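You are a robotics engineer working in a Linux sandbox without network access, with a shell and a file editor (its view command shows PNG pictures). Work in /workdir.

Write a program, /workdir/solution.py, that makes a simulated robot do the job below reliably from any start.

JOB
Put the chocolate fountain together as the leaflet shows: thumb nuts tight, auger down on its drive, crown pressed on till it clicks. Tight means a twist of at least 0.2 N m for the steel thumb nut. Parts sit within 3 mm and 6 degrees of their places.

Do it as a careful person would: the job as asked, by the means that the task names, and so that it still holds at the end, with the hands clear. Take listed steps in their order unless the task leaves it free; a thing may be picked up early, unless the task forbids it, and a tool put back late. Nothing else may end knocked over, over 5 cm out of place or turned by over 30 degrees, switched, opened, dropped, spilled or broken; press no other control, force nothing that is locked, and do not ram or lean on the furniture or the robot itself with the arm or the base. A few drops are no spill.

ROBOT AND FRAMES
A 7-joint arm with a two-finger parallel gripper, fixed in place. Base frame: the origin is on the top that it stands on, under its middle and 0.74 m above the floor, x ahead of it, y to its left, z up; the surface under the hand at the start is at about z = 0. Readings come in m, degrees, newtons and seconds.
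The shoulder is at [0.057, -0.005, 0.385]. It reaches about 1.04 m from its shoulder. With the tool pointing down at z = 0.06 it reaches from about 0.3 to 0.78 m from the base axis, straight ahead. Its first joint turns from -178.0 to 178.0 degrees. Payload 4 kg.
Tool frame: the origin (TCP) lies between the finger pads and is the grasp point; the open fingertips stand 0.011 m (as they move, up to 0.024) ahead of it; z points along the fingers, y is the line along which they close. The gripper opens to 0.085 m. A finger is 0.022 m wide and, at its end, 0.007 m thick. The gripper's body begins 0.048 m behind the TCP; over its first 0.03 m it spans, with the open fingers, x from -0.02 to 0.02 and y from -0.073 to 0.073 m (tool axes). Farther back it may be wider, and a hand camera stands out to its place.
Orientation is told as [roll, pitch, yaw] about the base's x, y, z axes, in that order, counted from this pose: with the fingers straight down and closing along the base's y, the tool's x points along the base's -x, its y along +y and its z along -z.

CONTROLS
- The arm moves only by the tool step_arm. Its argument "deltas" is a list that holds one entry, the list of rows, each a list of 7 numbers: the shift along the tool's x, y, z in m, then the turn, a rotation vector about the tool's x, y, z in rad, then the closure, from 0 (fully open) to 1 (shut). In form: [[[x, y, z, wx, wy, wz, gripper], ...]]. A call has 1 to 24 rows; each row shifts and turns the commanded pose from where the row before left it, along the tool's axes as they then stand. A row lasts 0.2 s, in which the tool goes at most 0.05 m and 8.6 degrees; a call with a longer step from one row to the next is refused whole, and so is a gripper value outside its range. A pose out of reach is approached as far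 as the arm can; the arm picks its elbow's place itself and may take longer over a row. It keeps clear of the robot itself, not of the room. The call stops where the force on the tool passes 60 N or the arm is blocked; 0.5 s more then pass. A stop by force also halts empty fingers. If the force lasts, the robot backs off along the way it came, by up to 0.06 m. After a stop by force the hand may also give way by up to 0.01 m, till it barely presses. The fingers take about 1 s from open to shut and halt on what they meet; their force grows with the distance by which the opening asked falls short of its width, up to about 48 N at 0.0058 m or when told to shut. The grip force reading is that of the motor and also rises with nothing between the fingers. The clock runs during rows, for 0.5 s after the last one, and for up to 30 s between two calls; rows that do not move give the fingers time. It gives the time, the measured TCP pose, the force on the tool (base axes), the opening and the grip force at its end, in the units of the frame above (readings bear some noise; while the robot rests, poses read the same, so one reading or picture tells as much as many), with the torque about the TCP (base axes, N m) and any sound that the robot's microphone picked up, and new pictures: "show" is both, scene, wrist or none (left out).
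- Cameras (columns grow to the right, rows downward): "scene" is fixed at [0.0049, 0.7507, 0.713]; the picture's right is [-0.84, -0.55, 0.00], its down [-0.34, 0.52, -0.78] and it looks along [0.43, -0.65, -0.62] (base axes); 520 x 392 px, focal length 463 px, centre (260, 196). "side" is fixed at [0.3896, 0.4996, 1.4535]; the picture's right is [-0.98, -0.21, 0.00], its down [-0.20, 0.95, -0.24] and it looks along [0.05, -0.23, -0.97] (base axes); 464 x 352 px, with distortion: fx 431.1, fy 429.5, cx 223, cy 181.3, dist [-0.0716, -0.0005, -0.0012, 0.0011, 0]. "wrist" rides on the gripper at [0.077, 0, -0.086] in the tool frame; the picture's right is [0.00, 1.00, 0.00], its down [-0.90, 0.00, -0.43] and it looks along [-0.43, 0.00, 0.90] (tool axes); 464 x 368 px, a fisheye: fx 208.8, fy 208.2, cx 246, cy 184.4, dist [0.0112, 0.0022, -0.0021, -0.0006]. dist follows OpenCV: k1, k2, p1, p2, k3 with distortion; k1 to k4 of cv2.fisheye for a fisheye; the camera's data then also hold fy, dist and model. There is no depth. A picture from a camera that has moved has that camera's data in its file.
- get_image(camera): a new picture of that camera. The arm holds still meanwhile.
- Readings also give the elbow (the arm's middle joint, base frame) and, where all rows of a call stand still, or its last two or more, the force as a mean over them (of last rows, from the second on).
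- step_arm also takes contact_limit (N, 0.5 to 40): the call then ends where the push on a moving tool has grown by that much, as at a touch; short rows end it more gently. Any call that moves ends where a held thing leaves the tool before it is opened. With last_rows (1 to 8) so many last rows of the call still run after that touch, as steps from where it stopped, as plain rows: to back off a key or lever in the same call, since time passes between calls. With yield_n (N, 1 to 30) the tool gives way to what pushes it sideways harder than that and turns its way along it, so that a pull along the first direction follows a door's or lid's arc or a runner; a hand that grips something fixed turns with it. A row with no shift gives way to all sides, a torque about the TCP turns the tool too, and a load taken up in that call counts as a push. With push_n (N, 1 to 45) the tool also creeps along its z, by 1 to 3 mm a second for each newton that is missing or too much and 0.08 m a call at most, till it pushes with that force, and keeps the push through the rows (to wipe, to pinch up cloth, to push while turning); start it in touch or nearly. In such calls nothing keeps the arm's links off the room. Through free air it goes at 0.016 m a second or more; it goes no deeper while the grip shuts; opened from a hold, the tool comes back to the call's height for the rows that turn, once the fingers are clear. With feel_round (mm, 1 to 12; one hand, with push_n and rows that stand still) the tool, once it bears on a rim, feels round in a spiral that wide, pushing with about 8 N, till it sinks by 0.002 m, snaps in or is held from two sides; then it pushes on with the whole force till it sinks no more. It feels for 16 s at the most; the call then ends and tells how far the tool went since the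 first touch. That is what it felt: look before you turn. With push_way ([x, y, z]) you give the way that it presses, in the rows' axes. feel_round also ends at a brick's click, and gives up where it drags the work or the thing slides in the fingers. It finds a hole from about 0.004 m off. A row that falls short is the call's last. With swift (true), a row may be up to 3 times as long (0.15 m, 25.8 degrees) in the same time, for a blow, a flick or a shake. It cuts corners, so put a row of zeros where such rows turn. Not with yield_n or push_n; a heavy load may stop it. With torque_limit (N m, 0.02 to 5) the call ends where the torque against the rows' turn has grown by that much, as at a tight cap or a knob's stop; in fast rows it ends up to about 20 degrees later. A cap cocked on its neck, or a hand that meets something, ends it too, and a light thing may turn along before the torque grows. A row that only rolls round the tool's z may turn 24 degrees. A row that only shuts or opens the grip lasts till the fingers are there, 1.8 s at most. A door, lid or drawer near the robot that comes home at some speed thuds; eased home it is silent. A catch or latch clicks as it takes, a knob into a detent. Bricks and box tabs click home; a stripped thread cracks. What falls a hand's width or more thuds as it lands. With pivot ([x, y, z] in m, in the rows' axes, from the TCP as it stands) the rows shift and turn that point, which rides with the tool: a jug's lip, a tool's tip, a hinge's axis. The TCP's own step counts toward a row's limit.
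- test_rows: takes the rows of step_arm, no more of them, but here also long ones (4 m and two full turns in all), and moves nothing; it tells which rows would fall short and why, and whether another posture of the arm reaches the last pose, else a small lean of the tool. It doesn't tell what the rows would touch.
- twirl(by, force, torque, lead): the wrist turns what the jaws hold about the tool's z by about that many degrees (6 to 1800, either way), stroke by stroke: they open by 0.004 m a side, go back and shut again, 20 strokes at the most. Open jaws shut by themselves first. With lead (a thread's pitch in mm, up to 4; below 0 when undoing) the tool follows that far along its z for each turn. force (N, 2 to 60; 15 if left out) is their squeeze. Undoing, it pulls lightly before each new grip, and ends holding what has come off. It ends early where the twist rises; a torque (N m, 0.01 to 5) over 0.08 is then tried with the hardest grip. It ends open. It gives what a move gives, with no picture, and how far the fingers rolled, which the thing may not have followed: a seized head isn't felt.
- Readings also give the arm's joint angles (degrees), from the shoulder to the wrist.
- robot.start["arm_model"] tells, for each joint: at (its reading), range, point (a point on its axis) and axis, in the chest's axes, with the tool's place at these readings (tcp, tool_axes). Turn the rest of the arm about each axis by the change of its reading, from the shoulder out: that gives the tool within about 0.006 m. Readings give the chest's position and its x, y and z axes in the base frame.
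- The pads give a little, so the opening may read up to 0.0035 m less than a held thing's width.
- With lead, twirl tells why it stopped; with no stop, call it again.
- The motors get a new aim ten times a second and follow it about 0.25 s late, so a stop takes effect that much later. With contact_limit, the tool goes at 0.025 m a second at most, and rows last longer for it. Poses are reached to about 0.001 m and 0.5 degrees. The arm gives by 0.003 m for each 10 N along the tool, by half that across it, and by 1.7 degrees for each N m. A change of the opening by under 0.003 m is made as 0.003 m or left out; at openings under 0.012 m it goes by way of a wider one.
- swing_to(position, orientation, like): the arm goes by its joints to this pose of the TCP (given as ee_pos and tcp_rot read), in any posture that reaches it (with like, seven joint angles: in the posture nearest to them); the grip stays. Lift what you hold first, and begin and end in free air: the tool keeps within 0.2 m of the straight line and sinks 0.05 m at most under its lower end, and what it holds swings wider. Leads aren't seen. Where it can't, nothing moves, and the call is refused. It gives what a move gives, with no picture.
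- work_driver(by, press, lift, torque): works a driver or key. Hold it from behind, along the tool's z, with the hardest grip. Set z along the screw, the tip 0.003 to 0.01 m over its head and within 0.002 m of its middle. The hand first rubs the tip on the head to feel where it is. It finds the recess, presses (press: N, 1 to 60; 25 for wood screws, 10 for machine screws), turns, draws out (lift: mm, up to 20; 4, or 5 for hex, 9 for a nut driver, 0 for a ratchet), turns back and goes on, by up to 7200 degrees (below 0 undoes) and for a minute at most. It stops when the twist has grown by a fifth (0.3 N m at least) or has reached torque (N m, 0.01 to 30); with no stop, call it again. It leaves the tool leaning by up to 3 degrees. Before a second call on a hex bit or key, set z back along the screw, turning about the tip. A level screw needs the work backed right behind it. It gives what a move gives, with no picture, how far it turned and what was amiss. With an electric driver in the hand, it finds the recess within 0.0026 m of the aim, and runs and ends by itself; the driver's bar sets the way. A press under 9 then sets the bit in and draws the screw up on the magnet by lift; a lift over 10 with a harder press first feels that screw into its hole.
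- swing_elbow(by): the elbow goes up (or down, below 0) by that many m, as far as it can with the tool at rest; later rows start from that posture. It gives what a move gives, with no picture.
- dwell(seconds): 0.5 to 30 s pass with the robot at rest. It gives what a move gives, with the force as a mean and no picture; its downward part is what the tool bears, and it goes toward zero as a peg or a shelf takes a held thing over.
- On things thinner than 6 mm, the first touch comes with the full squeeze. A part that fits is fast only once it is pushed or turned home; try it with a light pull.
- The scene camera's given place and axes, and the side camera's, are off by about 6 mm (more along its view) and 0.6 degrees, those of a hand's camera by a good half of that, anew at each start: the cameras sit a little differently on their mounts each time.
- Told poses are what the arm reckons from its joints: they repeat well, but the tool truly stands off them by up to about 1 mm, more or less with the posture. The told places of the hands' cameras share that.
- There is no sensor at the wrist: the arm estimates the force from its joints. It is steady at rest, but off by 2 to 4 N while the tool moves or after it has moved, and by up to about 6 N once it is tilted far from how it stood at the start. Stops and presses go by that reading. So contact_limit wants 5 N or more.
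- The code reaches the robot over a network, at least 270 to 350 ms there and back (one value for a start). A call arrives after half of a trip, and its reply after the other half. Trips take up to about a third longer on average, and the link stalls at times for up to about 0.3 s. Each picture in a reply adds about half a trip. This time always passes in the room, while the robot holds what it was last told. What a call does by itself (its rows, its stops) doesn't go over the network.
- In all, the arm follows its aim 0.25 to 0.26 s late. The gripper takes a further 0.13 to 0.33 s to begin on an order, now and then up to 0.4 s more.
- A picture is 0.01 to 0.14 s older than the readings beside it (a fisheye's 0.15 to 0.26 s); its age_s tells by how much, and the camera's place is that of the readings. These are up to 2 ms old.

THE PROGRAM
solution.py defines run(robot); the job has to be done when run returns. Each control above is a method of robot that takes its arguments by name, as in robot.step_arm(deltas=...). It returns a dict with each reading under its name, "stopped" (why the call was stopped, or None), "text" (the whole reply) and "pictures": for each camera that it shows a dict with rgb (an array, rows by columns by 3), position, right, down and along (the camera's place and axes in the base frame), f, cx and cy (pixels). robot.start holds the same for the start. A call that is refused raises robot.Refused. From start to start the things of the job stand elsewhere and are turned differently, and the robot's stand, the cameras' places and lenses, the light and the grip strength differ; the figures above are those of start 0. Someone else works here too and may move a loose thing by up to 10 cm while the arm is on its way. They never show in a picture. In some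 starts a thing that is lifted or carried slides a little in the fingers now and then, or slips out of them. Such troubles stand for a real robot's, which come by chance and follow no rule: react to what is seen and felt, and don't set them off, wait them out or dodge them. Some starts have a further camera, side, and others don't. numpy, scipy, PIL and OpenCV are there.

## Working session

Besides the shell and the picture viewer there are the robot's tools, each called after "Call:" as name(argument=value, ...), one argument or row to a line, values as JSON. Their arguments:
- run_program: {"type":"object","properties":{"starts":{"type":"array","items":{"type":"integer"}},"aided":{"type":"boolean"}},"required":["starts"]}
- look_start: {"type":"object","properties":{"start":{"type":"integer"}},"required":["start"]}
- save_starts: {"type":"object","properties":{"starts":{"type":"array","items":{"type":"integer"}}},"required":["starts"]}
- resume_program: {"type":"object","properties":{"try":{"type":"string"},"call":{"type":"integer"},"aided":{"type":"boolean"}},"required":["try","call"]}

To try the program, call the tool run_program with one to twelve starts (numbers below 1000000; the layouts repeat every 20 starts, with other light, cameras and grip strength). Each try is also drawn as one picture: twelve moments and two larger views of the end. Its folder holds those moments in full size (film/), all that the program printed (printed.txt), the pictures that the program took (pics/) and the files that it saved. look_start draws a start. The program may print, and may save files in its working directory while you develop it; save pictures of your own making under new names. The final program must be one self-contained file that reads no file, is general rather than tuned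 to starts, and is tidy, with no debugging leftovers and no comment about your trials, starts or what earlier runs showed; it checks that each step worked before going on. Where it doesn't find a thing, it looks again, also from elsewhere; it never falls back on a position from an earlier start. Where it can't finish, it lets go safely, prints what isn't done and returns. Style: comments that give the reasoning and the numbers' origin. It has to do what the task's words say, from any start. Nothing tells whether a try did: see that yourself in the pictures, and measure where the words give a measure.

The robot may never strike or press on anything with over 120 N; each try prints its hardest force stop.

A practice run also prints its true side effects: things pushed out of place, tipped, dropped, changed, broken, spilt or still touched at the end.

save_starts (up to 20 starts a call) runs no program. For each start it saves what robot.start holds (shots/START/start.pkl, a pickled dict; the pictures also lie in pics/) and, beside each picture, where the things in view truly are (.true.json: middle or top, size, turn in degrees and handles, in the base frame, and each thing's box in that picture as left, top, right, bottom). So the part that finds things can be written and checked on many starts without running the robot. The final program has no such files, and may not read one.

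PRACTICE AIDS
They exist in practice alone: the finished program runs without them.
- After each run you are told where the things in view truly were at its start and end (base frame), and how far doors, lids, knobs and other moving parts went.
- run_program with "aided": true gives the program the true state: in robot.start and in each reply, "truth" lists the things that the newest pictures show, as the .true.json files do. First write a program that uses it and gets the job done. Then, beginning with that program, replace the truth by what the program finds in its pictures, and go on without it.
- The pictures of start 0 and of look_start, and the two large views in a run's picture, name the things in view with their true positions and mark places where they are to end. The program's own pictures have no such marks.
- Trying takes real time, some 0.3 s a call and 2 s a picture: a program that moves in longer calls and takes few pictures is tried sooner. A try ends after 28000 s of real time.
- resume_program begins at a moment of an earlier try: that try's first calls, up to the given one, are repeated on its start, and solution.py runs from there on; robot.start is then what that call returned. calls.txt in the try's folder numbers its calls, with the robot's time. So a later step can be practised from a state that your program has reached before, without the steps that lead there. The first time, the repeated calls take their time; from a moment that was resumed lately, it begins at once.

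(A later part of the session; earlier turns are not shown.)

```bash
cd /workdir && cat src/a_head.py src/b_kin.py src/c_arm.py
```

```text
"""Put the chocolate fountain together in the leaflet's order.

Seal on the drive, column on the studs, two thumb nuts, auger, large tier, sleeve, middle
tier, sleeve, small tier, crown.  Every part is found with the hand camera just before it is
gripped and measured again in the hand beside its place.  Lengths are in m, angles in degrees.
"""
import itertools
from collections import namedtuple
from contextlib import suppress
from functools import cached_property, lru_cache

import cv2
import numpy as np
from scipy.ndimage import maximum_filter
from scipy.optimize import least_squares
from scipy.spatial.transform import Rotation

UP = np.array([0.0, 0.0, 1.0])
UPRIGHT = np.eye(3)
BOARD_TOP, TRAY_TOP, BOWL_FLOOR = 0.02, 0.004, 0.06
TALLEST = 0.27      # the leaflet, and the finished fountain


class Trouble(Exception):
    """A step did not work; it may be tried again."""


class Lost(Trouble):
    """The part has left the fingers."""


class OutOfReach(Trouble):
    """The arm has stopped short of a pose."""


# ---------------------------------------------------------------------------- geometry

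def rot_z(deg):
    c, s = np.cos(np.radians(deg)), np.sin(np.radians(deg))
    return np.array([[c, -s, 0], [s, c, 0], [0, 0, 1]])


def rot_y(deg):
    c, s = np.cos(np.radians(deg)), np.sin(np.radians(deg))
    return np.array([[c, 0, s], [0, 1, 0], [-s, 0, c]])


def rot_of(vector):
    return Rotation.from_rotvec(vector).as_matrix()


def turn_of(matrix):
    return Rotation.from_matrix(matrix).as_rotvec()


def heading(deg):
    return rot_z(deg)[:, 0]


def bearing(v):
    return float(np.degrees(np.arctan2(v[1], v[0])))


def wrap(deg, period=360):
    return (deg + period / 2) % period - period / 2


def at(p, z):
    return np.array([p[0], p[1], z])


def apart(a, b):
    """Level distance of two points."""
    return float(np.hypot(a[0] - b[0], a[1] - b[1]))


FINGERS_DOWN = np.diag([-1.0, 1.0, -1.0])


def hand_axes(side, lean):
    """Tool axes with the camera on the bearing `side` and the jaws closing level.

    lean > 0 tips the hand toward the camera's side, lean < 0 brings the camera on top.
    """
    return rot_z(side + 180) @ FINGERS_DOWN @ rot_y(-lean)


# ---------------------------------------------------------------------------- the arm's shape

# Shoulder, link lengths and the links' side offsets: arm_model with all joints turned to zero.
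SHOULDER = np.array([0.06, 0.0, 0.3848])
UPPER_ARM, FOREARM, WRIST_TO_TCP = 0.4208, 0.3143, 0.3095
JOINT_LOW = np.array([-175, -126, -175, 2, -175, -117, -175])
JOINT_HIGH = np.array([175, 126, 175, 145, 175, 117, 175])
HALF_TURN = np.diag([-1.0, -1.0, 1.0])
CAMERA_IN_HAND = np.array([0.077, 0.0, -0.086])
WIDEST = 0.085


def forward(q):
    """TCP, tool axes, elbow and wrist at the joint angles q."""
    upper = rot_z(q[0]) @ rot_y(q[1])
    rolled = upper @ rot_z(-q[2])
    elbow = SHOULDER + upper @ [0, -0.0118, UPPER_ARM] + rolled @ [0, 0.0128, 0]
    fore = rolled @ rot_y(q[3])
    wrist = elbow + FOREARM * fore[:, 2]
    axes = fore @ rot_z(-q[4]) @ rot_y(q[5]) @ rot_z(-q[6]) @ HALF_TURN
    return wrist + WRIST_TO_TCP * axes[:, 2], axes, elbow, wrist


def arm_error(q, offsets):
    """What the joints' offsets do to the hand: true point = shift + turn @ told point."""
    (told, told_axes), (true, true_axes) = forward(q)[:2], forward(q + offsets)[:2]
    turn = true_axes @ told_axes.T
    return true - turn @ told, turn


def inverse(p, axes, swivel, flip):
    """Joint angles for a pose (side offsets neglected), or None if it is out of reach.

    swivel turns the elbow away from its highest place; flip (+-1) is the wrist bend's sign.
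    """
    reach = p - WRIST_TO_TCP * axes[:, 2] - SHOULDER
    d = np.linalg.norm(reach)
    bend = (d * d - UPPER_ARM ** 2 - FOREARM ** 2) / (2 * UPPER_ARM * FOREARM)
    if abs(bend) >= 1:
        return None
    u = reach / d
    top = (UP - u * u[2]) / np.hypot(u[0], u[1])
    across = np.array([u[1], -u[0], 0]) / np.hypot(u[0], u[1])
    out = top * np.cos(np.radians(swivel)) + across * np.sin(np.radians(swivel))
    along = (d * d + UPPER_ARM ** 2 - FOREARM ** 2) / (2 * d)
    elbow = along * u + np.sqrt(UPPER_ARM ** 2 - along ** 2) * out
    sign = 1 if elbow[:2] @ reach[:2] > 0 else -1
    q1, q2 = bearing(sign * elbow), sign * np.degrees(np.arccos(elbow[2] / UPPER_ARM))
    upper = rot_z(q1) @ rot_y(q2)
    q3, q4 = -bearing(upper.T @ (reach - elbow)), np.degrees(np.arccos(bend))
    m = (upper @ rot_z(-q3) @ rot_y(q4)).T @ axes @ HALF_TURN
    q6 = flip * np.degrees(np.arccos(np.clip(m[2, 2], -1, 1)))
    return np.array([q1, q2, q3, q4, -bearing(flip * m[:, 2]), q6,
                     -bearing([-flip * m[2, 0], flip * m[2, 1]])])


def follow(q, p, axes):
    """The joint angles next to q that reach a nearby pose, as the arm's own rows find them."""
    q = np.array(q, float)
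    for _ in range(40):
        p0, axes0 = forward(q)[:2]
        error = np.r_[p - p0, 0.3 * turn_of(axes @ axes0.T)]
        size = np.linalg.norm(error)
        if size < 3e-4:
            return q
        columns = []
        for step in np.eye(7) * 0.01:
            p1, axes1 = forward(q + step)[:2]
            m = axes1 @ axes0.T
            columns.append(np.r_[p1 - p0, 0.3 * m[2, 1], 0.3 * m[0, 2], 0.3 * m[1, 0]] / 0.01)
        jac = np.array(columns).T
        change = jac.T @ np.linalg.solve(jac @ jac.T + 1e-8 * np.eye(6),
                                         error * min(1, 0.03 / size))
        q = np.clip(q + change, JOINT_LOW + 1, JOINT_HIGH - 1)
    return None


def joint_margin(q):
    """Degrees to the nearest joint stop; the elbow, which needs fewer, counts thrice."""
    room = np.minimum(q - JOINT_LOW, JOINT_HIGH - q)
    room[3] = min(3 * (JOINT_HIGH[3] - q[3]), q[3] - 10)
    return room.min()


def fingertip(opening):
    """How far the tips stand ahead of the TCP: 0.011 open, 0.024 shut, on a 0.057 link."""
    return 0.024 - 0.0573 + np.sqrt(0.0573 ** 2 - (opening / 2 - 0.006) ** 2)


def beads(a, b, radius):
    """Balls (x, y, z, radius) that fill the rod from a to b."""
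    count = int(np.linalg.norm(np.subtract(b, a)) / max(radius, 0.006)) + 2
    return np.c_[np.linspace(a, b, count), np.full(count, radius)]


@lru_cache
def hand_balls(opening):
    """The gripper as balls in the tool frame, after its outline in the scene camera."""
    h, t = opening / 2, fingertip(opening)
    rods = []
    for sx, sy in itertools.product((-1, 1), repeat=2):
        for x, (y0, z0), (y1, z1), radius in (
                (0.008, (h + 0.003, t - 0.003), (h + 0.003, t - 0.035), 0.003),   # pad
                (0.004, (h + 0.008, t - 0.012), (h + 0.008, t - 0.040), 0.004),   # its back
                (0.008, (h + 0.007, t - 0.044), (h + 0.027, t - 0.050), 0.006),   # knuckle
                (0.007, (h + 0.027, t - 0.050), (0.064, -0.080), 0.007),          # outer link
                (0.014, (h + 0.007, t - 0.050), (0.013, -0.080), 0.006),          # inner link
                (0.011, (0.0, -0.054), (0.015, -0.054), 0.006),                   # palm
                (0.011, (0.015, -0.054), (0.038, -0.088), 0.006)):
            rods.append(beads((sx * x, sy * y0, z0), (sx * x, sy * y1, z1), radius))
    for y in (-0.014, 0, 0.014):                                  # the box opposite the camera
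        rods.append(beads((-0.054, y, -0.090), (-0.054, y, -0.122), 0.004))
        rods.append(beads((-0.054, y, -0.090), (-0.036, y, -0.090), 0.004))
    rods.append([[*(0.028 * heading(a) - 0.114 * UP), 0.01] for a in range(0, 360, 30)])
    rods.append(beads((0, 0, -0.135), (0, 0, -0.21), 0.040))      # body
    rods.append(beads((0, 0, -0.24), (0, 0, -0.31), 0.050))       # wrist
    rods.append(beads((0.04, 0, -0.128), (0.07, 0, -0.11), 0.008))
    rods.append([[0.084, 0, -0.103, 0.021]])                      # hand camera
    rods.append(beads((0.064, -0.03, -0.16), (0.064, 0.03, -0.16), 0.022))
    return np.vstack(rods)


def placed(balls, p, axes):
    return np.c_[p + balls[:, :3] @ axes.T, balls[:, 3]]


def raised(pose, by):
    return pose[0] + by * UP, pose[1]


def ways_up(q, pose):
    """The joint angles at heights straight above a pose, as far up as the arm can follow."""
    found = {}
    for height in (0, 0.03, 0.06, 0.1, 0.15, 0.21, 0.28):
        q = follow(q, *raised(pose, height))
        if q is None:
            break
        found[height] = q
    return found


def link_balls(q):
    _, _, elbow, wrist = forward(q)
    return np.vstack([beads((SHOULDER + elbow) / 2, elbow, 0.055), beads(elbow, wrist, 0.05)])


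def block(middle, axes, half, top):
    """An upright block on a rectangle as its faces: rows (outward normal, offset)."""
    return np.array([[*(s * axes[:, i]), s * axes[:, i] @ middle + half[i]]
                     for i in (0, 1) for s in (1, -1)] + [[*UP, top]])


def outside(faces, balls):
    """How far balls stay outside a block."""
    return ((balls[:, :3] @ faces[:, :3].T - faces[:, 3]).max(axis=1) - balls[:, 3]).min()


# The plate that carries the arm.  It is only 0.033 thick, so low things may reach under it.
PLATE = block(np.array([0.016, 0.043, 0]), UPRIGHT, (0.105, 0.173), 0.102)


class Room:
    """What the arm must keep clear of: the table, blocks and upright rings."""

    def __init__(self):
        # A ring is (x, y, inner radius, outer radius, bottom, top).  On the plate stand a pole
        # and the arm's own foot.  Both count about twice as thick as they are, since the robot
        # leaves the way that it was told in order to keep that far from them.
        self.rings = {'robot': [(-0.06, 0.17, 0, 0.068, 0, 2.0), (0.06, 0, 0, 0.1, 0, 0.4)]}
        self.blocks = {'plate': PLATE, 'table': np.array([[*UP, 0]])}

    def clearance(self, balls, skip=()):
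        p, radius = balls[:, :3], balls[:, 3]
        rings = np.array([r for name, own in self.rings.items() if name not in skip for r in own])
        rho = np.hypot(p[:, :1] - rings[:, 0], p[:, 1:2] - rings[:, 1])
        level = np.maximum(np.maximum(rings[:, 2] - rho, rho - rings[:, 3]), 0)
        upright = np.maximum(np.maximum(rings[:, 4] - p[:, 2:], p[:, 2:] - rings[:, 5]), 0)
        gaps = [outside(faces, balls) for name, faces in self.blocks.items() if name not in skip]
        return min(gaps + [(np.hypot(level, upright).min(axis=1) - radius).min()])

    def postures(self, poses):
        """(cost, joint angles per pose) for every posture that follows the poses freely."""
        found = []
        for swivel, flip in itertools.product((0, 15, -15, 30, -30), (1, -1)):
            qs = [inverse(p, axes, swivel, flip) for p, axes in poses]
            if any(q is None for q in qs):
                break
            margin = min(joint_margin(q) for q in qs)
            jump = max([np.abs(a - b).max() for a, b in zip(qs, qs[1:])], default=0)
            if margin < 7 or jump > 75:
                continue
            if min(self.clearance(link_balls(q)) for q in (qs[0], qs[-1])) < 0.03:
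                continue
            # A nearly straight wrist makes small turns of the tool into large ones of joints.
            straight = max(0, 20 - min(abs(q[5]) for q in qs))
            found.append((0.6 * abs(swivel) + 2 * max(0, 30 - margin) + 3 * straight, qs))
        return found


# ---------------------------------------------------------------------------- moving

# Limits in N for a light touch and for a long slide: the force reading is off by 2 to 4 N while
# the arm moves, and by up to 6 N over a long way.
TOUCH, SLIDE = 7, 12

Way = namedtuple('Way', 'cost q poses extra')


def travel_cost(q_from, q_to):
    change = np.abs(q_to - q_from)
    return 0.3 * change.max() + 0.08 * change.sum()


class Arm:
    """The robot's controls, with the commanded pose kept track of."""

    def __init__(self, robot, room):
        self.robot, self.room = robot, room
        self.snapped = False        # whether a snap has been heard
        self.offsets = np.zeros(7)  # of the joints' true angles from their readings
        self.read(robot.start)
        self.aim = (self.p, self.axes)
        self.opening = WIDEST       # as asked of the jaws
        self.load = None            # balls of the held part, in the tool frame

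    def read(self, reply):
        self.reply = reply
        self.q = np.array(reply['joint angles'])
        shift, turn = arm_error(self.q, self.offsets)
        told = Rotation.from_euler('xyz', reply['tcp_rot'], degrees=True).as_matrix()
        self.p, self.axes = shift + turn @ reply['ee_pos'], turn @ told @ FINGERS_DOWN
        self.gap = reply['finger_gap']
        self.force, self.torque = np.array(reply['ft_force']), np.array(reply['ft_torque'])
        self.snapped |= 'heard: snap' in reply['text']
        return reply['stopped']

    def set_offsets(self, offsets):
        self.offsets = offsets
        self.read(self.reply)
        self.aim = (self.p, self.axes)

    def judge(self, stopped, expected=False):
        """Turn a stop that was not asked for into an exception."""
        if stopped and 'left the tool' in stopped:
            raise Lost('the part slipped out of the fingers')
        if stopped and not expected:
            raise Trouble(stopped)

    def rows(self, poses, step, turn):
        """Rows through the poses, and the aim after each row.

        The robot takes rows to four decimals, so each row makes up for the rounding before it.
        A pose may carry a new opening as its third entry.
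        """
        p, axes = self.aim
        rows, aims = [], []
        for goal, goal_axes, *opening in poses:
            self.opening = opening[0] if opening else self.opening
            closure = round(float(np.clip(1 - self.opening / WIDEST, 0, 1)), 4)
            p0, axes0, spin = p, axes, turn_of(axes.T @ goal_axes)
            count = int(max(np.linalg.norm(goal - p) / step,
                            np.degrees(np.linalg.norm(spin)) / turn)) + 1
            for share in np.arange(1, count + 1) / count:
                shift = np.round(axes.T @ (p0 + share * (goal - p0) - p), 4)
                twist = np.round(turn_of(axes.T @ axes0 @ rot_of(share * spin)), 4)
                if opening and np.abs(shift).max() <= 1e-4 and np.abs(twist).max() <= 2e-4:
                    shift, twist = np.zeros(3), np.zeros(3)     # a still row waits for the jaws
                p, axes = p + axes @ shift, axes @ rot_of(twist)
                rows.append([*map(float, shift), *map(float, twist), closure])
                aims.append((p, axes))
        return rows, aims

    def move(self, *poses, step=0.035, turn=8.4, **options):
        """Go through the poses in straight lines; true if a limit that was asked for ended it."""
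        rows, aims = self.rows(poses, step, turn)
        for first in range(0, len(rows), 24):
            start = self.aim[0]
            stopped = self.read(self.robot.step_arm(deltas=[rows[first:first + 24]], **options))
            self.aim = aims[first:first + 24][-1]
            if stopped and "row's line" in stopped and 'contact_limit' in options:
                way = (self.aim[0] - start) / np.linalg.norm(self.aim[0] - start)
                self.aim = (start + way * (way @ (self.p - start)), self.aim[1])
            elif stopped or 'push_n' in options:
                self.aim = (self.p, self.axes)
            if stopped and 'left the tool' in stopped and self.load is None:
                # Nothing was carried: the fingers have only come off something.
                return self.move(poses[-1], step=step, turn=turn, **options)
            if stopped:
                self.judge(stopped, expected='asked' in stopped or 'push_n' in options)
                return True
            if 'out of reach' in self.reply['text'] and np.abs(self.p - self.aim[0]).max() > 0.003:
                self.aim = (self.p, self.axes)
                raise OutOfReach('the arm does not reach that far')
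        return False

    def press(self, force):
        """Push straight down with a force for a second and a half."""
        self.move(*[(*self.aim, self.opening)] * 8, push_n=force,
                  push_way=(-UP @ self.aim[1]).tolist())

    def touch_down(self, pose):
        """Sink till something is met, which should be at about this pose."""
        self.move(raised(pose, 0.022), step=0.005, contact_limit=SLIDE)
        self.move(raised(pose, -0.012), step=0.002, contact_limit=TOUCH)

    def shift(self, by, **options):
        return self.move((self.aim[0] + by, self.aim[1]), **options)

    def jaws(self, opening):
        self.move((*self.aim, opening))

    def rest(self, seconds=0.5):
        self.judge(self.read(self.robot.dwell(seconds=seconds)))

    def balls(self):
        hand = hand_balls(min(self.gap, WIDEST))
        return hand if self.load is None else np.vstack([hand, self.load])

    def swing(self, q, pose=None):
        """Go by the joints to q, halving the way where swing_to finds it too crooked."""
        p, axes = pose or forward(q)[:2]
        shift, turn = arm_error(q, self.offsets)
        told = Rotation.from_matrix(turn.T @ axes @ FINGERS_DOWN).as_euler('xyz', degrees=True)
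        way = np.array([forward(s)[0] for s in np.linspace(self.q, q, 9)])
        crooked = (np.linalg.norm(way - np.linspace(way[0], way[-1], 9), axis=1).max() > 0.14
                   or way[:, 2].min() < min(way[0, 2], way[-1, 2]) - 0.035)
        if not crooked:
            try:
                stopped = self.read(self.robot.swing_to(
                    position=((p - shift) @ turn).tolist(), orientation=told.tolist(),
                    like=q.tolist()))
            except self.robot.Refused:
                if np.abs(q - self.q).max() < 20:   # plain rows pick the elbow's place freely
                    self.move((p, axes))
                    return
            else:
                self.aim = (self.p, self.axes) if stopped else (p, axes)
                self.judge(stopped)
                return
        self.swing((self.q + q) / 2)
        self.swing(q, pose)

    def way_is_free(self, q_from, q_to, margin):
        balls = self.balls()
        # Links that are near the pole already may stay as near.
        own = min(margin, self.room.clearance(link_balls(q_from)) - 0.003)
        return all(self.room.clearance(placed(balls, *forward(q)[:2])) > margin
                   and self.room.clearance(link_balls(q)) > own
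                   for q in np.linspace(q_from, q_to, int(np.abs(q_to - q_from).sum() / 8) + 3))

    def travel(self, pose, q):
        """Go to a pose in the posture q: up as far as the way needs, across, and down.

        Returns false, and stays, if there is no free way.
        """
        starts, ends = ways_up(self.q, self.aim), ways_up(q, pose)
        # The margin covers what is not known exactly: places of things, and the swing's path.
        for margin in (0.025, 0.012):
            for a, b in sorted(itertools.product(starts, ends), key=lambda h: max(h) + sum(h)):
                if self.way_is_free(starts[a], ends[b], margin):
                    if a:
                        self.shift(a * UP)
                    self.swing(ends[b], raised(pose, b))
                    if b:
                        self.move(pose)
                    return True
        return False

    def ranked(self, options, q_from):
        """Options (cost, poses, anything) in each posture that follows them, the cheapest first."""
        waiting = []
        for own, poses, extra in sorted(options, key=lambda option: option[0]):
            while waiting and waiting[0].cost <= own:
                yield waiting.pop(0)
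            if np.isfinite(own):
                waiting += [Way(own + cost + travel_cost(q_from, qs[0]), qs[0], poses, extra)
                            for cost, qs in self.room.postures(poses)]
                waiting.sort(key=lambda way: way.cost)
        yield from waiting

    def go_to_best(self, options):
        """Travel to the first pose of the cheapest option that there is a free way to."""
        for way in itertools.islice(self.ranked(options, self.q), 40):
            if self.travel(way.poses[0], way.q):
                return way
        raise Trouble('the arm finds no way there')
```

```bash
cd /workdir && cat src/d_view.py src/e_parts.py
```

```text
# ---------------------------------------------------------------------------- pictures

def blurred(image, sigma):
    return cv2.GaussianBlur(image, (0, 0), sigma)


def sample(image, uv):
    """The image's values at a two-dimensional array of pixel places."""
    return cv2.remap(image, uv.astype(np.float32), None, cv2.INTER_LINEAR)


def edge_tensor(image, sigma, reach, floor):
    """Per pixel the products of the slopes (xx, xy, yy), summed over the colours.

    They are scaled by the strongest edge within `reach` pixels, so that a faint edge on dull
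    steel counts nearly as much as a glint.  `floor` is the slope of the picture's grain.
    """
    smooth = blurred(image, sigma)
    gx, gy = (cv2.Sobel(smooth, cv2.CV_32F, *order, scale=1 / 8) for order in ((1, 0), (0, 1)))
    tensor = np.dstack([(a * b).mean(axis=2) for a, b in ((gx, gx), (gx, gy), (gy, gy))])
    strongest = cv2.dilate(tensor[..., 0] + tensor[..., 2], np.ones((2 * reach + 1,) * 2))
    return tensor / (blurred(strongest, reach / 2) + floor ** 2)[..., None]


class View:
    """A picture of the hand camera, and where it was taken from."""

    def __init__(self, picture, arm, mount):
        self.rgb = picture['rgb'].astype(np.float32)
        self.told = (np.array(picture['position']),
                     np.array([picture[name] for name in ('right', 'down', 'along')]))
        self.focal = np.array([picture['f'], picture['fy']])
        self.centre = np.array([picture['cx'], picture['cy']])
        self.lens = [*picture['dist'][::-1], 1]
        hand = hand_balls(min(arm.gap, WIDEST))
        self.hand = placed(hand[hand[:, 2] > -0.085], arm.p, arm.axes)
        self.q, self.tensors = arm.q, {}
        self.correct(mount, arm.offsets)

    def correct(self, mount, offsets):
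        """mount: how the camera's true place and turn differ from the told ones, in its axes."""
        (position, basis), (shift, turn) = self.told, arm_error(self.q, offsets)
        self.origin = shift + turn @ (position + mount[:3] @ basis)
        self.basis = rot_of(mount[3:]).T @ basis @ turn.T

    def pixels(self, points):
        own = (points - self.origin) @ self.basis.T
        off = np.hypot(own[..., 0], own[..., 1]) + 1e-12
        angle = np.arctan2(off, own[..., 2])
        scale = angle * np.polyval(self.lens, angle * angle) / off
        return own[..., :2] * scale[..., None] * self.focal + self.centre

    def sights(self, uv):
        """The lines of sight through pixels."""
        flat = (uv - self.centre) / self.focal
        bent = np.linalg.norm(flat, axis=-1, keepdims=True) + 1e-12
        angle = bent / np.polyval(self.lens, bent * bent)
        angle = bent / np.polyval(self.lens, angle * angle)
        return np.concatenate([flat / bent * np.sin(angle), np.cos(angle)], -1) @ self.basis

    @cached_property
    def in_lens(self):
        """1 inside the fisheye's image circle, which ends 63 degrees off its axis."""
        mask = np.zeros(self.rgb.shape[:2], np.float32)
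        cv2.circle(mask, tuple(map(int, self.centre)), int(1.1 * self.focal[0]), 1, -1)
        mask[:2], mask[-2:], mask[:, :2], mask[:, -2:] = 0, 0, 0, 0
        return mask

    @cached_property
    def open_view(self):
        """1 where the picture shows the room and not the hand."""
        mask = self.in_lens.copy()
        for ball, uv in zip(self.hand, self.pixels(self.hand[:, :3])):
            size = self.focal[0] * (ball[3] + 0.002) / np.linalg.norm(ball[:3] - self.origin)
            cv2.circle(mask, tuple(map(int, uv)), int(size) + 1, 0, -1)
        return mask

    def edges(self, blur):
        """The edge tensor at twice the picture's size, so that it can be read between pixels.

        With a blur (pixels) it serves a search in steps, and the hand's own edges are left out.
        """
        if blur not in self.tensors:
            large = cv2.resize(self.rgb, None, fx=2, fy=2, interpolation=cv2.INTER_CUBIC)
            tensor = edge_tensor(large, 1.4 if blur else 1.0, 3, 1.5)
            if blur:
                room = cv2.resize(self.open_view, None, fx=2, fy=2)
                tensor = blurred(tensor * room[..., None], 2 * blur)
            self.tensors[blur] = tensor
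        return self.tensors[blur]

    def shows(self, points):
        """For each point whether it is in the picture and not behind the hand."""
        sight = points - self.origin
        far = np.linalg.norm(sight, axis=1, keepdims=True)
        offsets = self.hand[:, :3] - self.origin
        along = np.minimum(sight / far @ offsets.T, far)
        miss = (offsets ** 2).sum(axis=1) - 2 * along * (sight / far @ offsets.T) + along ** 2
        hidden = (miss < (self.hand[:, 3] + 0.0005) ** 2).any(axis=1)
        return (sample(self.in_lens, self.pixels(points)[None])[0] > 0.9) & ~hidden

    def hues(self, grid):
        """The shares of red, green and blue at a two-dimensional array of points."""
        rgb = sample(self.rgb, self.pixels(grid)) + 10      # so that black comes out grey
        return rgb / rgb.sum(axis=-1, keepdims=True)

    def edge_match(self, points, tangents, blur=0):
        """0 to 1 for each point of a drawn edge: how well the picture has an edge along it."""
        uv = self.pixels(points)
        way = self.pixels(points + 1e-4 * tangents) - uv
        x, y = way[..., 0], way[..., 1]
        t = sample(self.edges(blur), 2 * uv + 0.5)
        across = (t[..., 0] * y * y - 2 * t[..., 1] * x * y + t[..., 2] * x * x) / (x * x + y * y)
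        # An edge that crosses the drawn one speaks against it.
        return np.maximum(2 * across - t[..., 0] - t[..., 2], -0.1)


# ---------------------------------------------------------------------------- fitting shapes

Pose = namedtuple('Pose', 'foot axes score')


def circle(radius, z, x=0.0):
    """A level circle as rows (point, tangent)."""
    a = np.linspace(0, 2 * np.pi, int(np.clip(2600 * radius, 20, 90)), endpoint=False)
    c, s = np.cos(a), np.sin(a)
    return np.c_[x + radius * c, radius * s, z + 0 * a, -s, c, 0 * a]


def line(a, b):
    way = np.subtract(b, a)
    count = min(int(np.linalg.norm(way) / 0.002) + 2, 24)
    return np.c_[np.linspace(a, b, count), np.tile(way / np.linalg.norm(way), (count, 1))]


class Shape:
    """The edges that a thing shows, about the middle of its foot.  Sizes are given in mm.

    circles: (radius, z) or (radius, z, x).  rods, of which the two flanks show: (radius, bottom,
    top, x).  body, which hides edges and is in the arm's way: rings (inner, outer, bottom, top).
    """

    def __init__(self, circles, body=(), rods=(), lines=()):
        self.body, self.rods = np.array(body) / 1000, np.array(rods) / 1000
        self.edges = np.vstack([circle(*np.divide(c, 1000)) for c in circles]
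                               + [line(*ends) for ends in np.array(lines) / 1000])
        self.radius = max([ring[1] for ring in self.body], default=0)
        self.height = self.edges[:, 2].max()
        self.long = self.height > 0.1

    def foot_height(self, tilt):
        """How high the middle of its foot is above its lowest point when it is tilted."""
        c, s = np.cos(np.radians(tilt)), np.sin(np.radians(tilt))
        return max(outer * s - z * c for _, outer, *ends in self.body for z in ends)

    def wire(self, eye):
        """The edges in sight from a point of the thing's own frame."""
        wire = [self.edges]
        for radius, bottom, top, x in self.rods:
            to_eye = eye - [x, 0, 0]
            off = np.degrees(np.arccos(radius / max(np.hypot(*to_eye[:2]), radius)))
            for side in (off, -off) if off else ():
                flank = [x, 0, 0] + radius * heading(bearing(to_eye) + side)
                wire.append(line(at(flank, bottom), at(flank, top)))
        wire = np.vstack(wire)
        sight = eye - wire[:, :3]
        sight /= np.linalg.norm(sight, axis=1, keepdims=True)
        way = wire[:, None, :3] + np.geomspace(0.001, 0.2, 40)[:, None] * sight[:, None]
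        rho, z = np.hypot(way[..., 0], way[..., 1]), way[..., 2]
        hidden = np.zeros(rho.shape, bool)
        for inner, outer, bottom, top in self.body:
            hidden |= (rho > inner + 1e-4) & (rho < outer - 1e-4) & (z > bottom) & (z < top)
        hidden[0] = False       # never none at all
        return wire[~hidden.any(axis=1)]


def fit(views, shape, foot, axes, spread):
    """The pose near the given one that lays a shape's edges best on those in the pictures.

    spread: how far off it may be, along its own x, y, z in mm and about them in degrees.
    The score runs from 0 to 1; it is lowered where little of the thing is in sight.
    """
    wires = [shape.wire((view.origin - foot) @ axes) for view in views]
    seen = [wire[view.shows(foot + wire[:, :3] @ axes.T)] for view, wire in zip(views, wires)]
    if not any(map(len, seen)):
        return Pose(foot, axes, 0.0)
    count = max(sum(map(len, seen)), 0.6 * max(map(len, wires)))
    spread = np.r_[np.divide(spread[:3], 1000), np.radians(spread[3:])]
    middle = np.vstack(seen)[:, :3].mean(axis=0) * UP      # turns about it shift the edges least

    def poses(changes):
        turned = axes @ rot_of(changes[:, 3:])
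        return foot + (changes[:, :3] + middle) @ axes.T - turned @ middle, turned

    def scores(changes):
        feet, turned = poses(changes)
        turned = turned.transpose(0, 2, 1)
        return sum(view.edge_match(feet[:, None] + own[:, :3] @ turned, own[:, 3:] @ turned).sum(1)
                   for view, own in zip(views, seen) if len(own)) / count

    # A cloud of poses is drawn together round its best ones; unlike a descent it gets past the
    # side peaks that the reflections in the steel make.
    rng = np.random.default_rng(0)
    cloud = rng.normal(size=(900, 6))
    for shrink in 0.3 * 0.68 ** np.arange(10):
        value = scores(cloud * spread) - 0.004 * (cloud[:, spread > 0] ** 2).sum(axis=1)
        best = cloud[np.argsort(-value)[:16]]
        parent, other, one, two = rng.integers(16, size=(4, 240))
        cloud = np.vstack([best, best[np.minimum(parent, other)] + 0.4 * (best[one] - best[two])
                           + shrink * rng.normal(size=(240, 6))])
    feet, turned = poses(best[:1] * spread)
    return Pose(feet[0], turned[0], float(scores(best[:1] * spread)[0]))


def rough_scores(views, shape, feet, axes, coarse=1):
    """Scores of a shape at many places close to each other; what is out of sight counts 0."""
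    total = np.zeros(len(feet))
    for view in views:
        wire = shape.wire((view.origin - feet.mean(axis=0)) @ axes)
        wire = wire[::len(wire) // 70 + 1]
        total += view.edge_match(feet[:, None] + wire[:, :3] @ axes.T, wire[:, 3:] @ axes.T,
                                 blur=0.6 * coarse).mean(axis=1)
    return total


def level_grid(centre, reach, step, z):
    ticks = np.arange(-reach, reach, step)
    return np.dstack(np.meshgrid(centre[0] + ticks, centre[1] + ticks, z, indexing='ij'))


def search(views, shape, centre, reach, ground, tilt):
    """Likely poses of a round shape that stands or lies at a tilt, the best first.

    ground gives for level places the height of what it rests on, or nan where it cannot be.
    """
    # Steps of 1.5 pixels; a long shape that lies needs many headings and gets by with 3 pixels.
    coarse = 2 if tilt and shape.long else 1
    step = 0.007 * coarse * min(np.linalg.norm(view.origin - centre) for view in views)
    grid = level_grid(centre, reach, step, 0.0)
    grid[..., 2] = ground(grid[..., :2]) + shape.foot_height(tilt)
    found = []
    for yaw in range(0, 360, 15 if coarse == 1 else 5) if tilt % 180 else (0,):
        axes = rot_z(yaw) @ rot_of([np.radians(tilt), 0, 0])
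        feet, scores = grid - at(axes[:, 2], 0) * shape.height / 2, np.zeros(grid.shape[:2])
        for i, j in itertools.product(range(0, len(grid), 24), repeat=2):
            tile, free = feet[i:i + 24, j:j + 24], np.isfinite(grid[i:i + 24, j:j + 24, 2])
            if free.any():
                scores[i:i + 24, j:j + 24][free] = rough_scores(views, shape, tile[free], axes,
                                                                coarse)
        peaks = (scores == maximum_filter(scores, 7)) & (scores > 0.4 * scores.max())
        found += [Pose(foot, axes, score) for foot, score in zip(feet[peaks], scores[peaks])]
    return sorted(found, key=lambda pose: -pose.score)


def odd_spots(views, grid, radius):
    """For a grid of 2 mm, how much each place is unlike the ground all round it, in every view.

    From afar, a small part that has fallen over is just such a spot.
    """
    size, spots = int(radius / 0.002) + 4, []
    ring = cv2.circle(np.zeros((2 * size + 1,) * 2, np.uint8), (size, size), size, 1)
    for view in views:
        uv = view.pixels(grid)
        plan = blurred(np.dstack([np.log(sample(view.rgb, uv).mean(axis=2) + 20),
                                  8 * view.hues(grid)]), 1.2)       # hues differ far less
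        unlike = plan - np.clip(plan, cv2.erode(plan, ring), cv2.dilate(plan, ring))
        unlike = np.linalg.norm(unlike, axis=2) * (sample(view.open_view, uv) > 0.9)
        spots.append(blurred(unlike, 0.25 * size))      # glints lie differently in each view
    return np.min(spots, axis=0)


def best_turn(views, shape, foot):
    """The axes at which a shape that is the same after half a turn fits best."""
    return max((rot_z(yaw) for yaw in range(0, 180, 2)),
               key=lambda axes: rough_scores(views, shape, foot[None], axes)[0])


def green_board(view):
    """Middle, axes and half sizes of the green board that the small parts lie on, or None."""
    grid = level_grid(view.origin, 0.7, 0.004, BOARD_TOP)
    # Green makes up 0.38 of the board's colour, and no more than 0.34 of anything near it.
    green = (view.hues(grid)[..., 1] > 0.358) & (sample(view.open_view, view.pixels(grid)) > 0.9)
    green = cv2.morphologyEx(green.astype(np.uint8), cv2.MORPH_OPEN, np.ones((3, 3)))
    count, labels, stats, _ = cv2.connectedComponentsWithStats(green)
    if count < 2 or stats[1:, cv2.CC_STAT_AREA].max() * 0.004 ** 2 < 0.03:
        return None
    inside = grid[labels == 1 + stats[1:, cv2.CC_STAT_AREA].argmax()]
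    middle, sizes, yaw = cv2.minAreaRect(inside[:, :2].astype(np.float32))
    return at(middle, BOARD_TOP), rot_z(yaw), np.array(sizes) / 2


def printed_points(first, second):
    """Places of the corners of print and the like, from two pictures taken a few cm apart."""
    greys = [cv2.cvtColor(v.rgb, cv2.COLOR_RGB2GRAY).astype(np.uint8) for v in (first, second)]
    room = cv2.erode(first.open_view, np.ones((13, 13))).astype(np.uint8)
    here = cv2.goodFeaturesToTrack(greys[0], 1500, 0.004, 4, mask=room)
    there = cv2.calcOpticalFlowPyrLK(*greys, here, None, winSize=(13, 13))[0]
    back = cv2.calcOpticalFlowPyrLK(*greys[::-1], there, None, winSize=(13, 13))[0]
    same = np.linalg.norm(back - here, axis=2)[:, 0] < 0.5
    a, b = first.sights(here[same, 0]), second.sights(there[same, 0])
    across = np.cross(a, b)
    far = ((np.cross(second.origin - first.origin, b) * across).sum(axis=1)
           / ((across ** 2).sum(axis=1) + 1e-12))
    points = first.origin + far[:, None] * a
    return points[np.linalg.norm(second.pixels(points) - there[same, 0], axis=1) < 0.7]


# ---------------------------------------------------------------------------- the fountain

STUD = 52       # mm from the bowl's middle to each stud, and from the column's to each hole


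def tier_shape(rim):
    return Shape([(19.8, 42), (22.4, 42), (19.8, 24.5), (rim - 0.5, 3)],
                 [(19.8, 22.4, 24.5, 42), (20, rim / 2 + 12, 0, 22), (20, rim - 4, 0, 8),
                  (20, rim, 0, 3)])


COLUMN_FOOT = [((a * x0, y0, 3), (a * x1, y1, 3)) for a in (1, -1)
               for x0, y0, x1, y1 in ((24, 12, 64, 12), (24, -12, 64, -12), (66, -10, 66, 10))]
SHAPES = {
    'bowl': Shape([(104, 93.5), (98.8, 92), (89.5, 67)], [(98.8, 104, 0, 92)]),
    'studs': Shape([(r, z, x) for r, z in ((7.5, 72), (3, 93)) for x in (STUD, -STUD)],
                   rods=[(*rod, x) for rod in ((7.5, 60, 72), (3, 74, 93)) for x in (STUD, -STUD)]),
    'seal': Shape([(12.8, 8), (6.5, 7.5), (12.8, 0), (6.5, 0)], [(6.5, 12.8, 0, 7.5)]),
    'column': Shape([(17.3, 170), (19, 170), (4, 3, STUD), (4, 3, -STUD)],
                    [(17.3, 19, 0, 170), (0, 23, 42, 47)], [(19, 55, 165, 0)], COLUMN_FOOT),
    'tube': Shape([(17.3, 170), (19, 170)], [(17.3, 19, 0, 170)], [(19, 55, 165, 0)]),
    # Seen from above, a lying column shows its flanks best, and its foot only edge-on.
    'lying column': Shape([(19, 170), (23, 45)], [(0, 19, 0, 170)],
                          [(19, z, z + 36, 0) for z in (5, 55, 93, 131)], COLUMN_FOOT[::3]),
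    'nut': Shape([(13.2, 15), (4.3, 15), (13.2, 5), (7.8, 0), (4.3, 0)],
                 [(4.3, 13.2, 5, 15), (4.3, 7.8, 0, 5)], [(13.2, 6, 14, 0), (7.8, 1, 4, 0)]),
    'auger': Shape([(6, 200), (14.3, 33)], [(0, 13.8, 33, 160), (0, 6, 0, 200)],
                   [(6, 170, 200, 0), (14, 36, 150, 0)]),
    'tip': Shape([(6, 200)], [(0, 6, 0, 200)], [(6, 178, 200, 0)]),
    'large': tier_shape(70),
    'middle': tier_shape(56),
    'small': tier_shape(43.5),
    'sleeve': Shape([(23, 23), (19.8, 23), (22.8, 0), (19.8, 0)], [(19.8, 22.8, 0, 23)]),
    'crown': Shape([(28.5, 28), (27, 28), (21, 13), (12, 12.5), (22.6, 13), (22.6, 0), (19.5, 0)],
                   [(27, 28.5, 20, 28), (22, 27, 14, 20), (19.5, 22.6, 0, 14),
                    (12, 22.6, 10.5, 12.4)], [(22.6, 1, 11, 0)]),
}
SMALL_PARTS = ('seal', 'sleeve 1', 'sleeve 2', 'column', 'auger', 'crown', 'nut 1', 'nut 2')
TIERS = ('large', 'middle', 'small')
# The tilts at which a part lies by itself once it has fallen over, and the most that it may have
# while it leans on something.  Seal and sleeves are the same upside down.
RESTS = {'column': (91.8,), 'auger': (90,), 'seal': (90,), 'sleeve': (90,), 'nut': (90, 180),
         'crown': (77, 180)}
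MOST_TILT = {'column': 110, 'auger': 110, 'seal': 75, 'sleeve': 75, 'nut': 165, 'crown': 165,
             'large': 15, 'middle': 15, 'small': 15}
# Scores above which a search takes a thing as found; shiny steel scores lower than dull faces.
SURE = {'bowl': 0.28, 'seal': 0.38, 'column': 0.26, 'nut': 0.42, 'auger': 0.26, 'large': 0.28,
        'middle': 0.28, 'small': 0.26, 'sleeve': 0.29, 'crown': 0.26}


def kind(name):
    return name.split()[0]


def tilt_of(pose):
    return float(np.degrees(np.arccos(np.clip(pose.axes[2, 2], -1, 1))))


def stands(pose):
    return tilt_of(pose) <= 2.5


def rests(name):
    return (0, *RESTS.get(kind(name), ()))


def leans(name, tilt):
    return min(abs(tilt - rest) for rest in rests(name)) > 2.5


def sure(name, pose):
    """The score that a part reaches at least; a fallen nut mirrors the ground and loses edges."""
    return SURE[kind(name)] * (0.55 if kind(name) == 'nut' and not stands(pose) else 1)


def middle_of(name, pose):
    return pose.foot + SHAPES[kind(name)].height / 2 * pose.axes[:, 2]


def leeway(name, pose, mm):
    """The spread for the fit of a resting part whose place may be off by some mm."""
    spin = min(mm, 2) * (name == 'column')          # the rest are round
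    swerve = mm if SHAPES[kind(name)].long else 3 * mm
    if leans(name, tilt_of(pose)):
        return 0.7 * mm, 0.7 * mm, 0.7 * mm, 0.6 * swerve, 0.6 * swerve, 3 * spin
    if 45 < tilt_of(pose) < 135:
        return mm, 0.2 * mm, 1.5 * mm, 0.15 * mm, swerve, 3 * spin
    return mm, mm, 0, 0, 0, spin


def body_balls(name):
    """A part as balls about its foot."""
    rods = []
    for inner, outer, bottom, top in SHAPES[kind(name)].body:
        radius = min((outer - inner) / 2 + 0.002, 0.012)
        inset = min(radius, (top - bottom) / 2)
        rods += [beads(at((outer - radius) * heading(a), bottom + inset),
                       at((outer - radius) * heading(a), top - inset), max(radius, 0.005))
                 for a in range(0, 360, 45)]
    if name == 'column':
        rods.append(beads((-0.058, 0, 0.006), (0.058, 0, 0.006), 0.012))
    return np.vstack(rods)


def right_colour(name, views, pose):
    """Whether the colours at a pose go with a part: edges alone take one ring for another."""
    def ring(radius, z):
        return pose.foot + circle(radius, z)[None, :, :3] @ pose.axes.T

    if kind(name) == 'sleeve':
        # Its dark rim has about half the brightness of the picture's light parts; steel has more.
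        shades = [np.median(sample(view.rgb, view.pixels(ring(0.0214, 0.022))))
                  / np.percentile(view.rgb, 90) for view in views]
        if min(shades) > 0.63:
            return False
    # Red makes up half of the colour of the seal's top face, and a third of anything grey.
    red = max(np.median(view.hues(ring(0.0097, 0.008))[..., 0]) for view in views) > 0.44
    return red == (name == 'seal')
```

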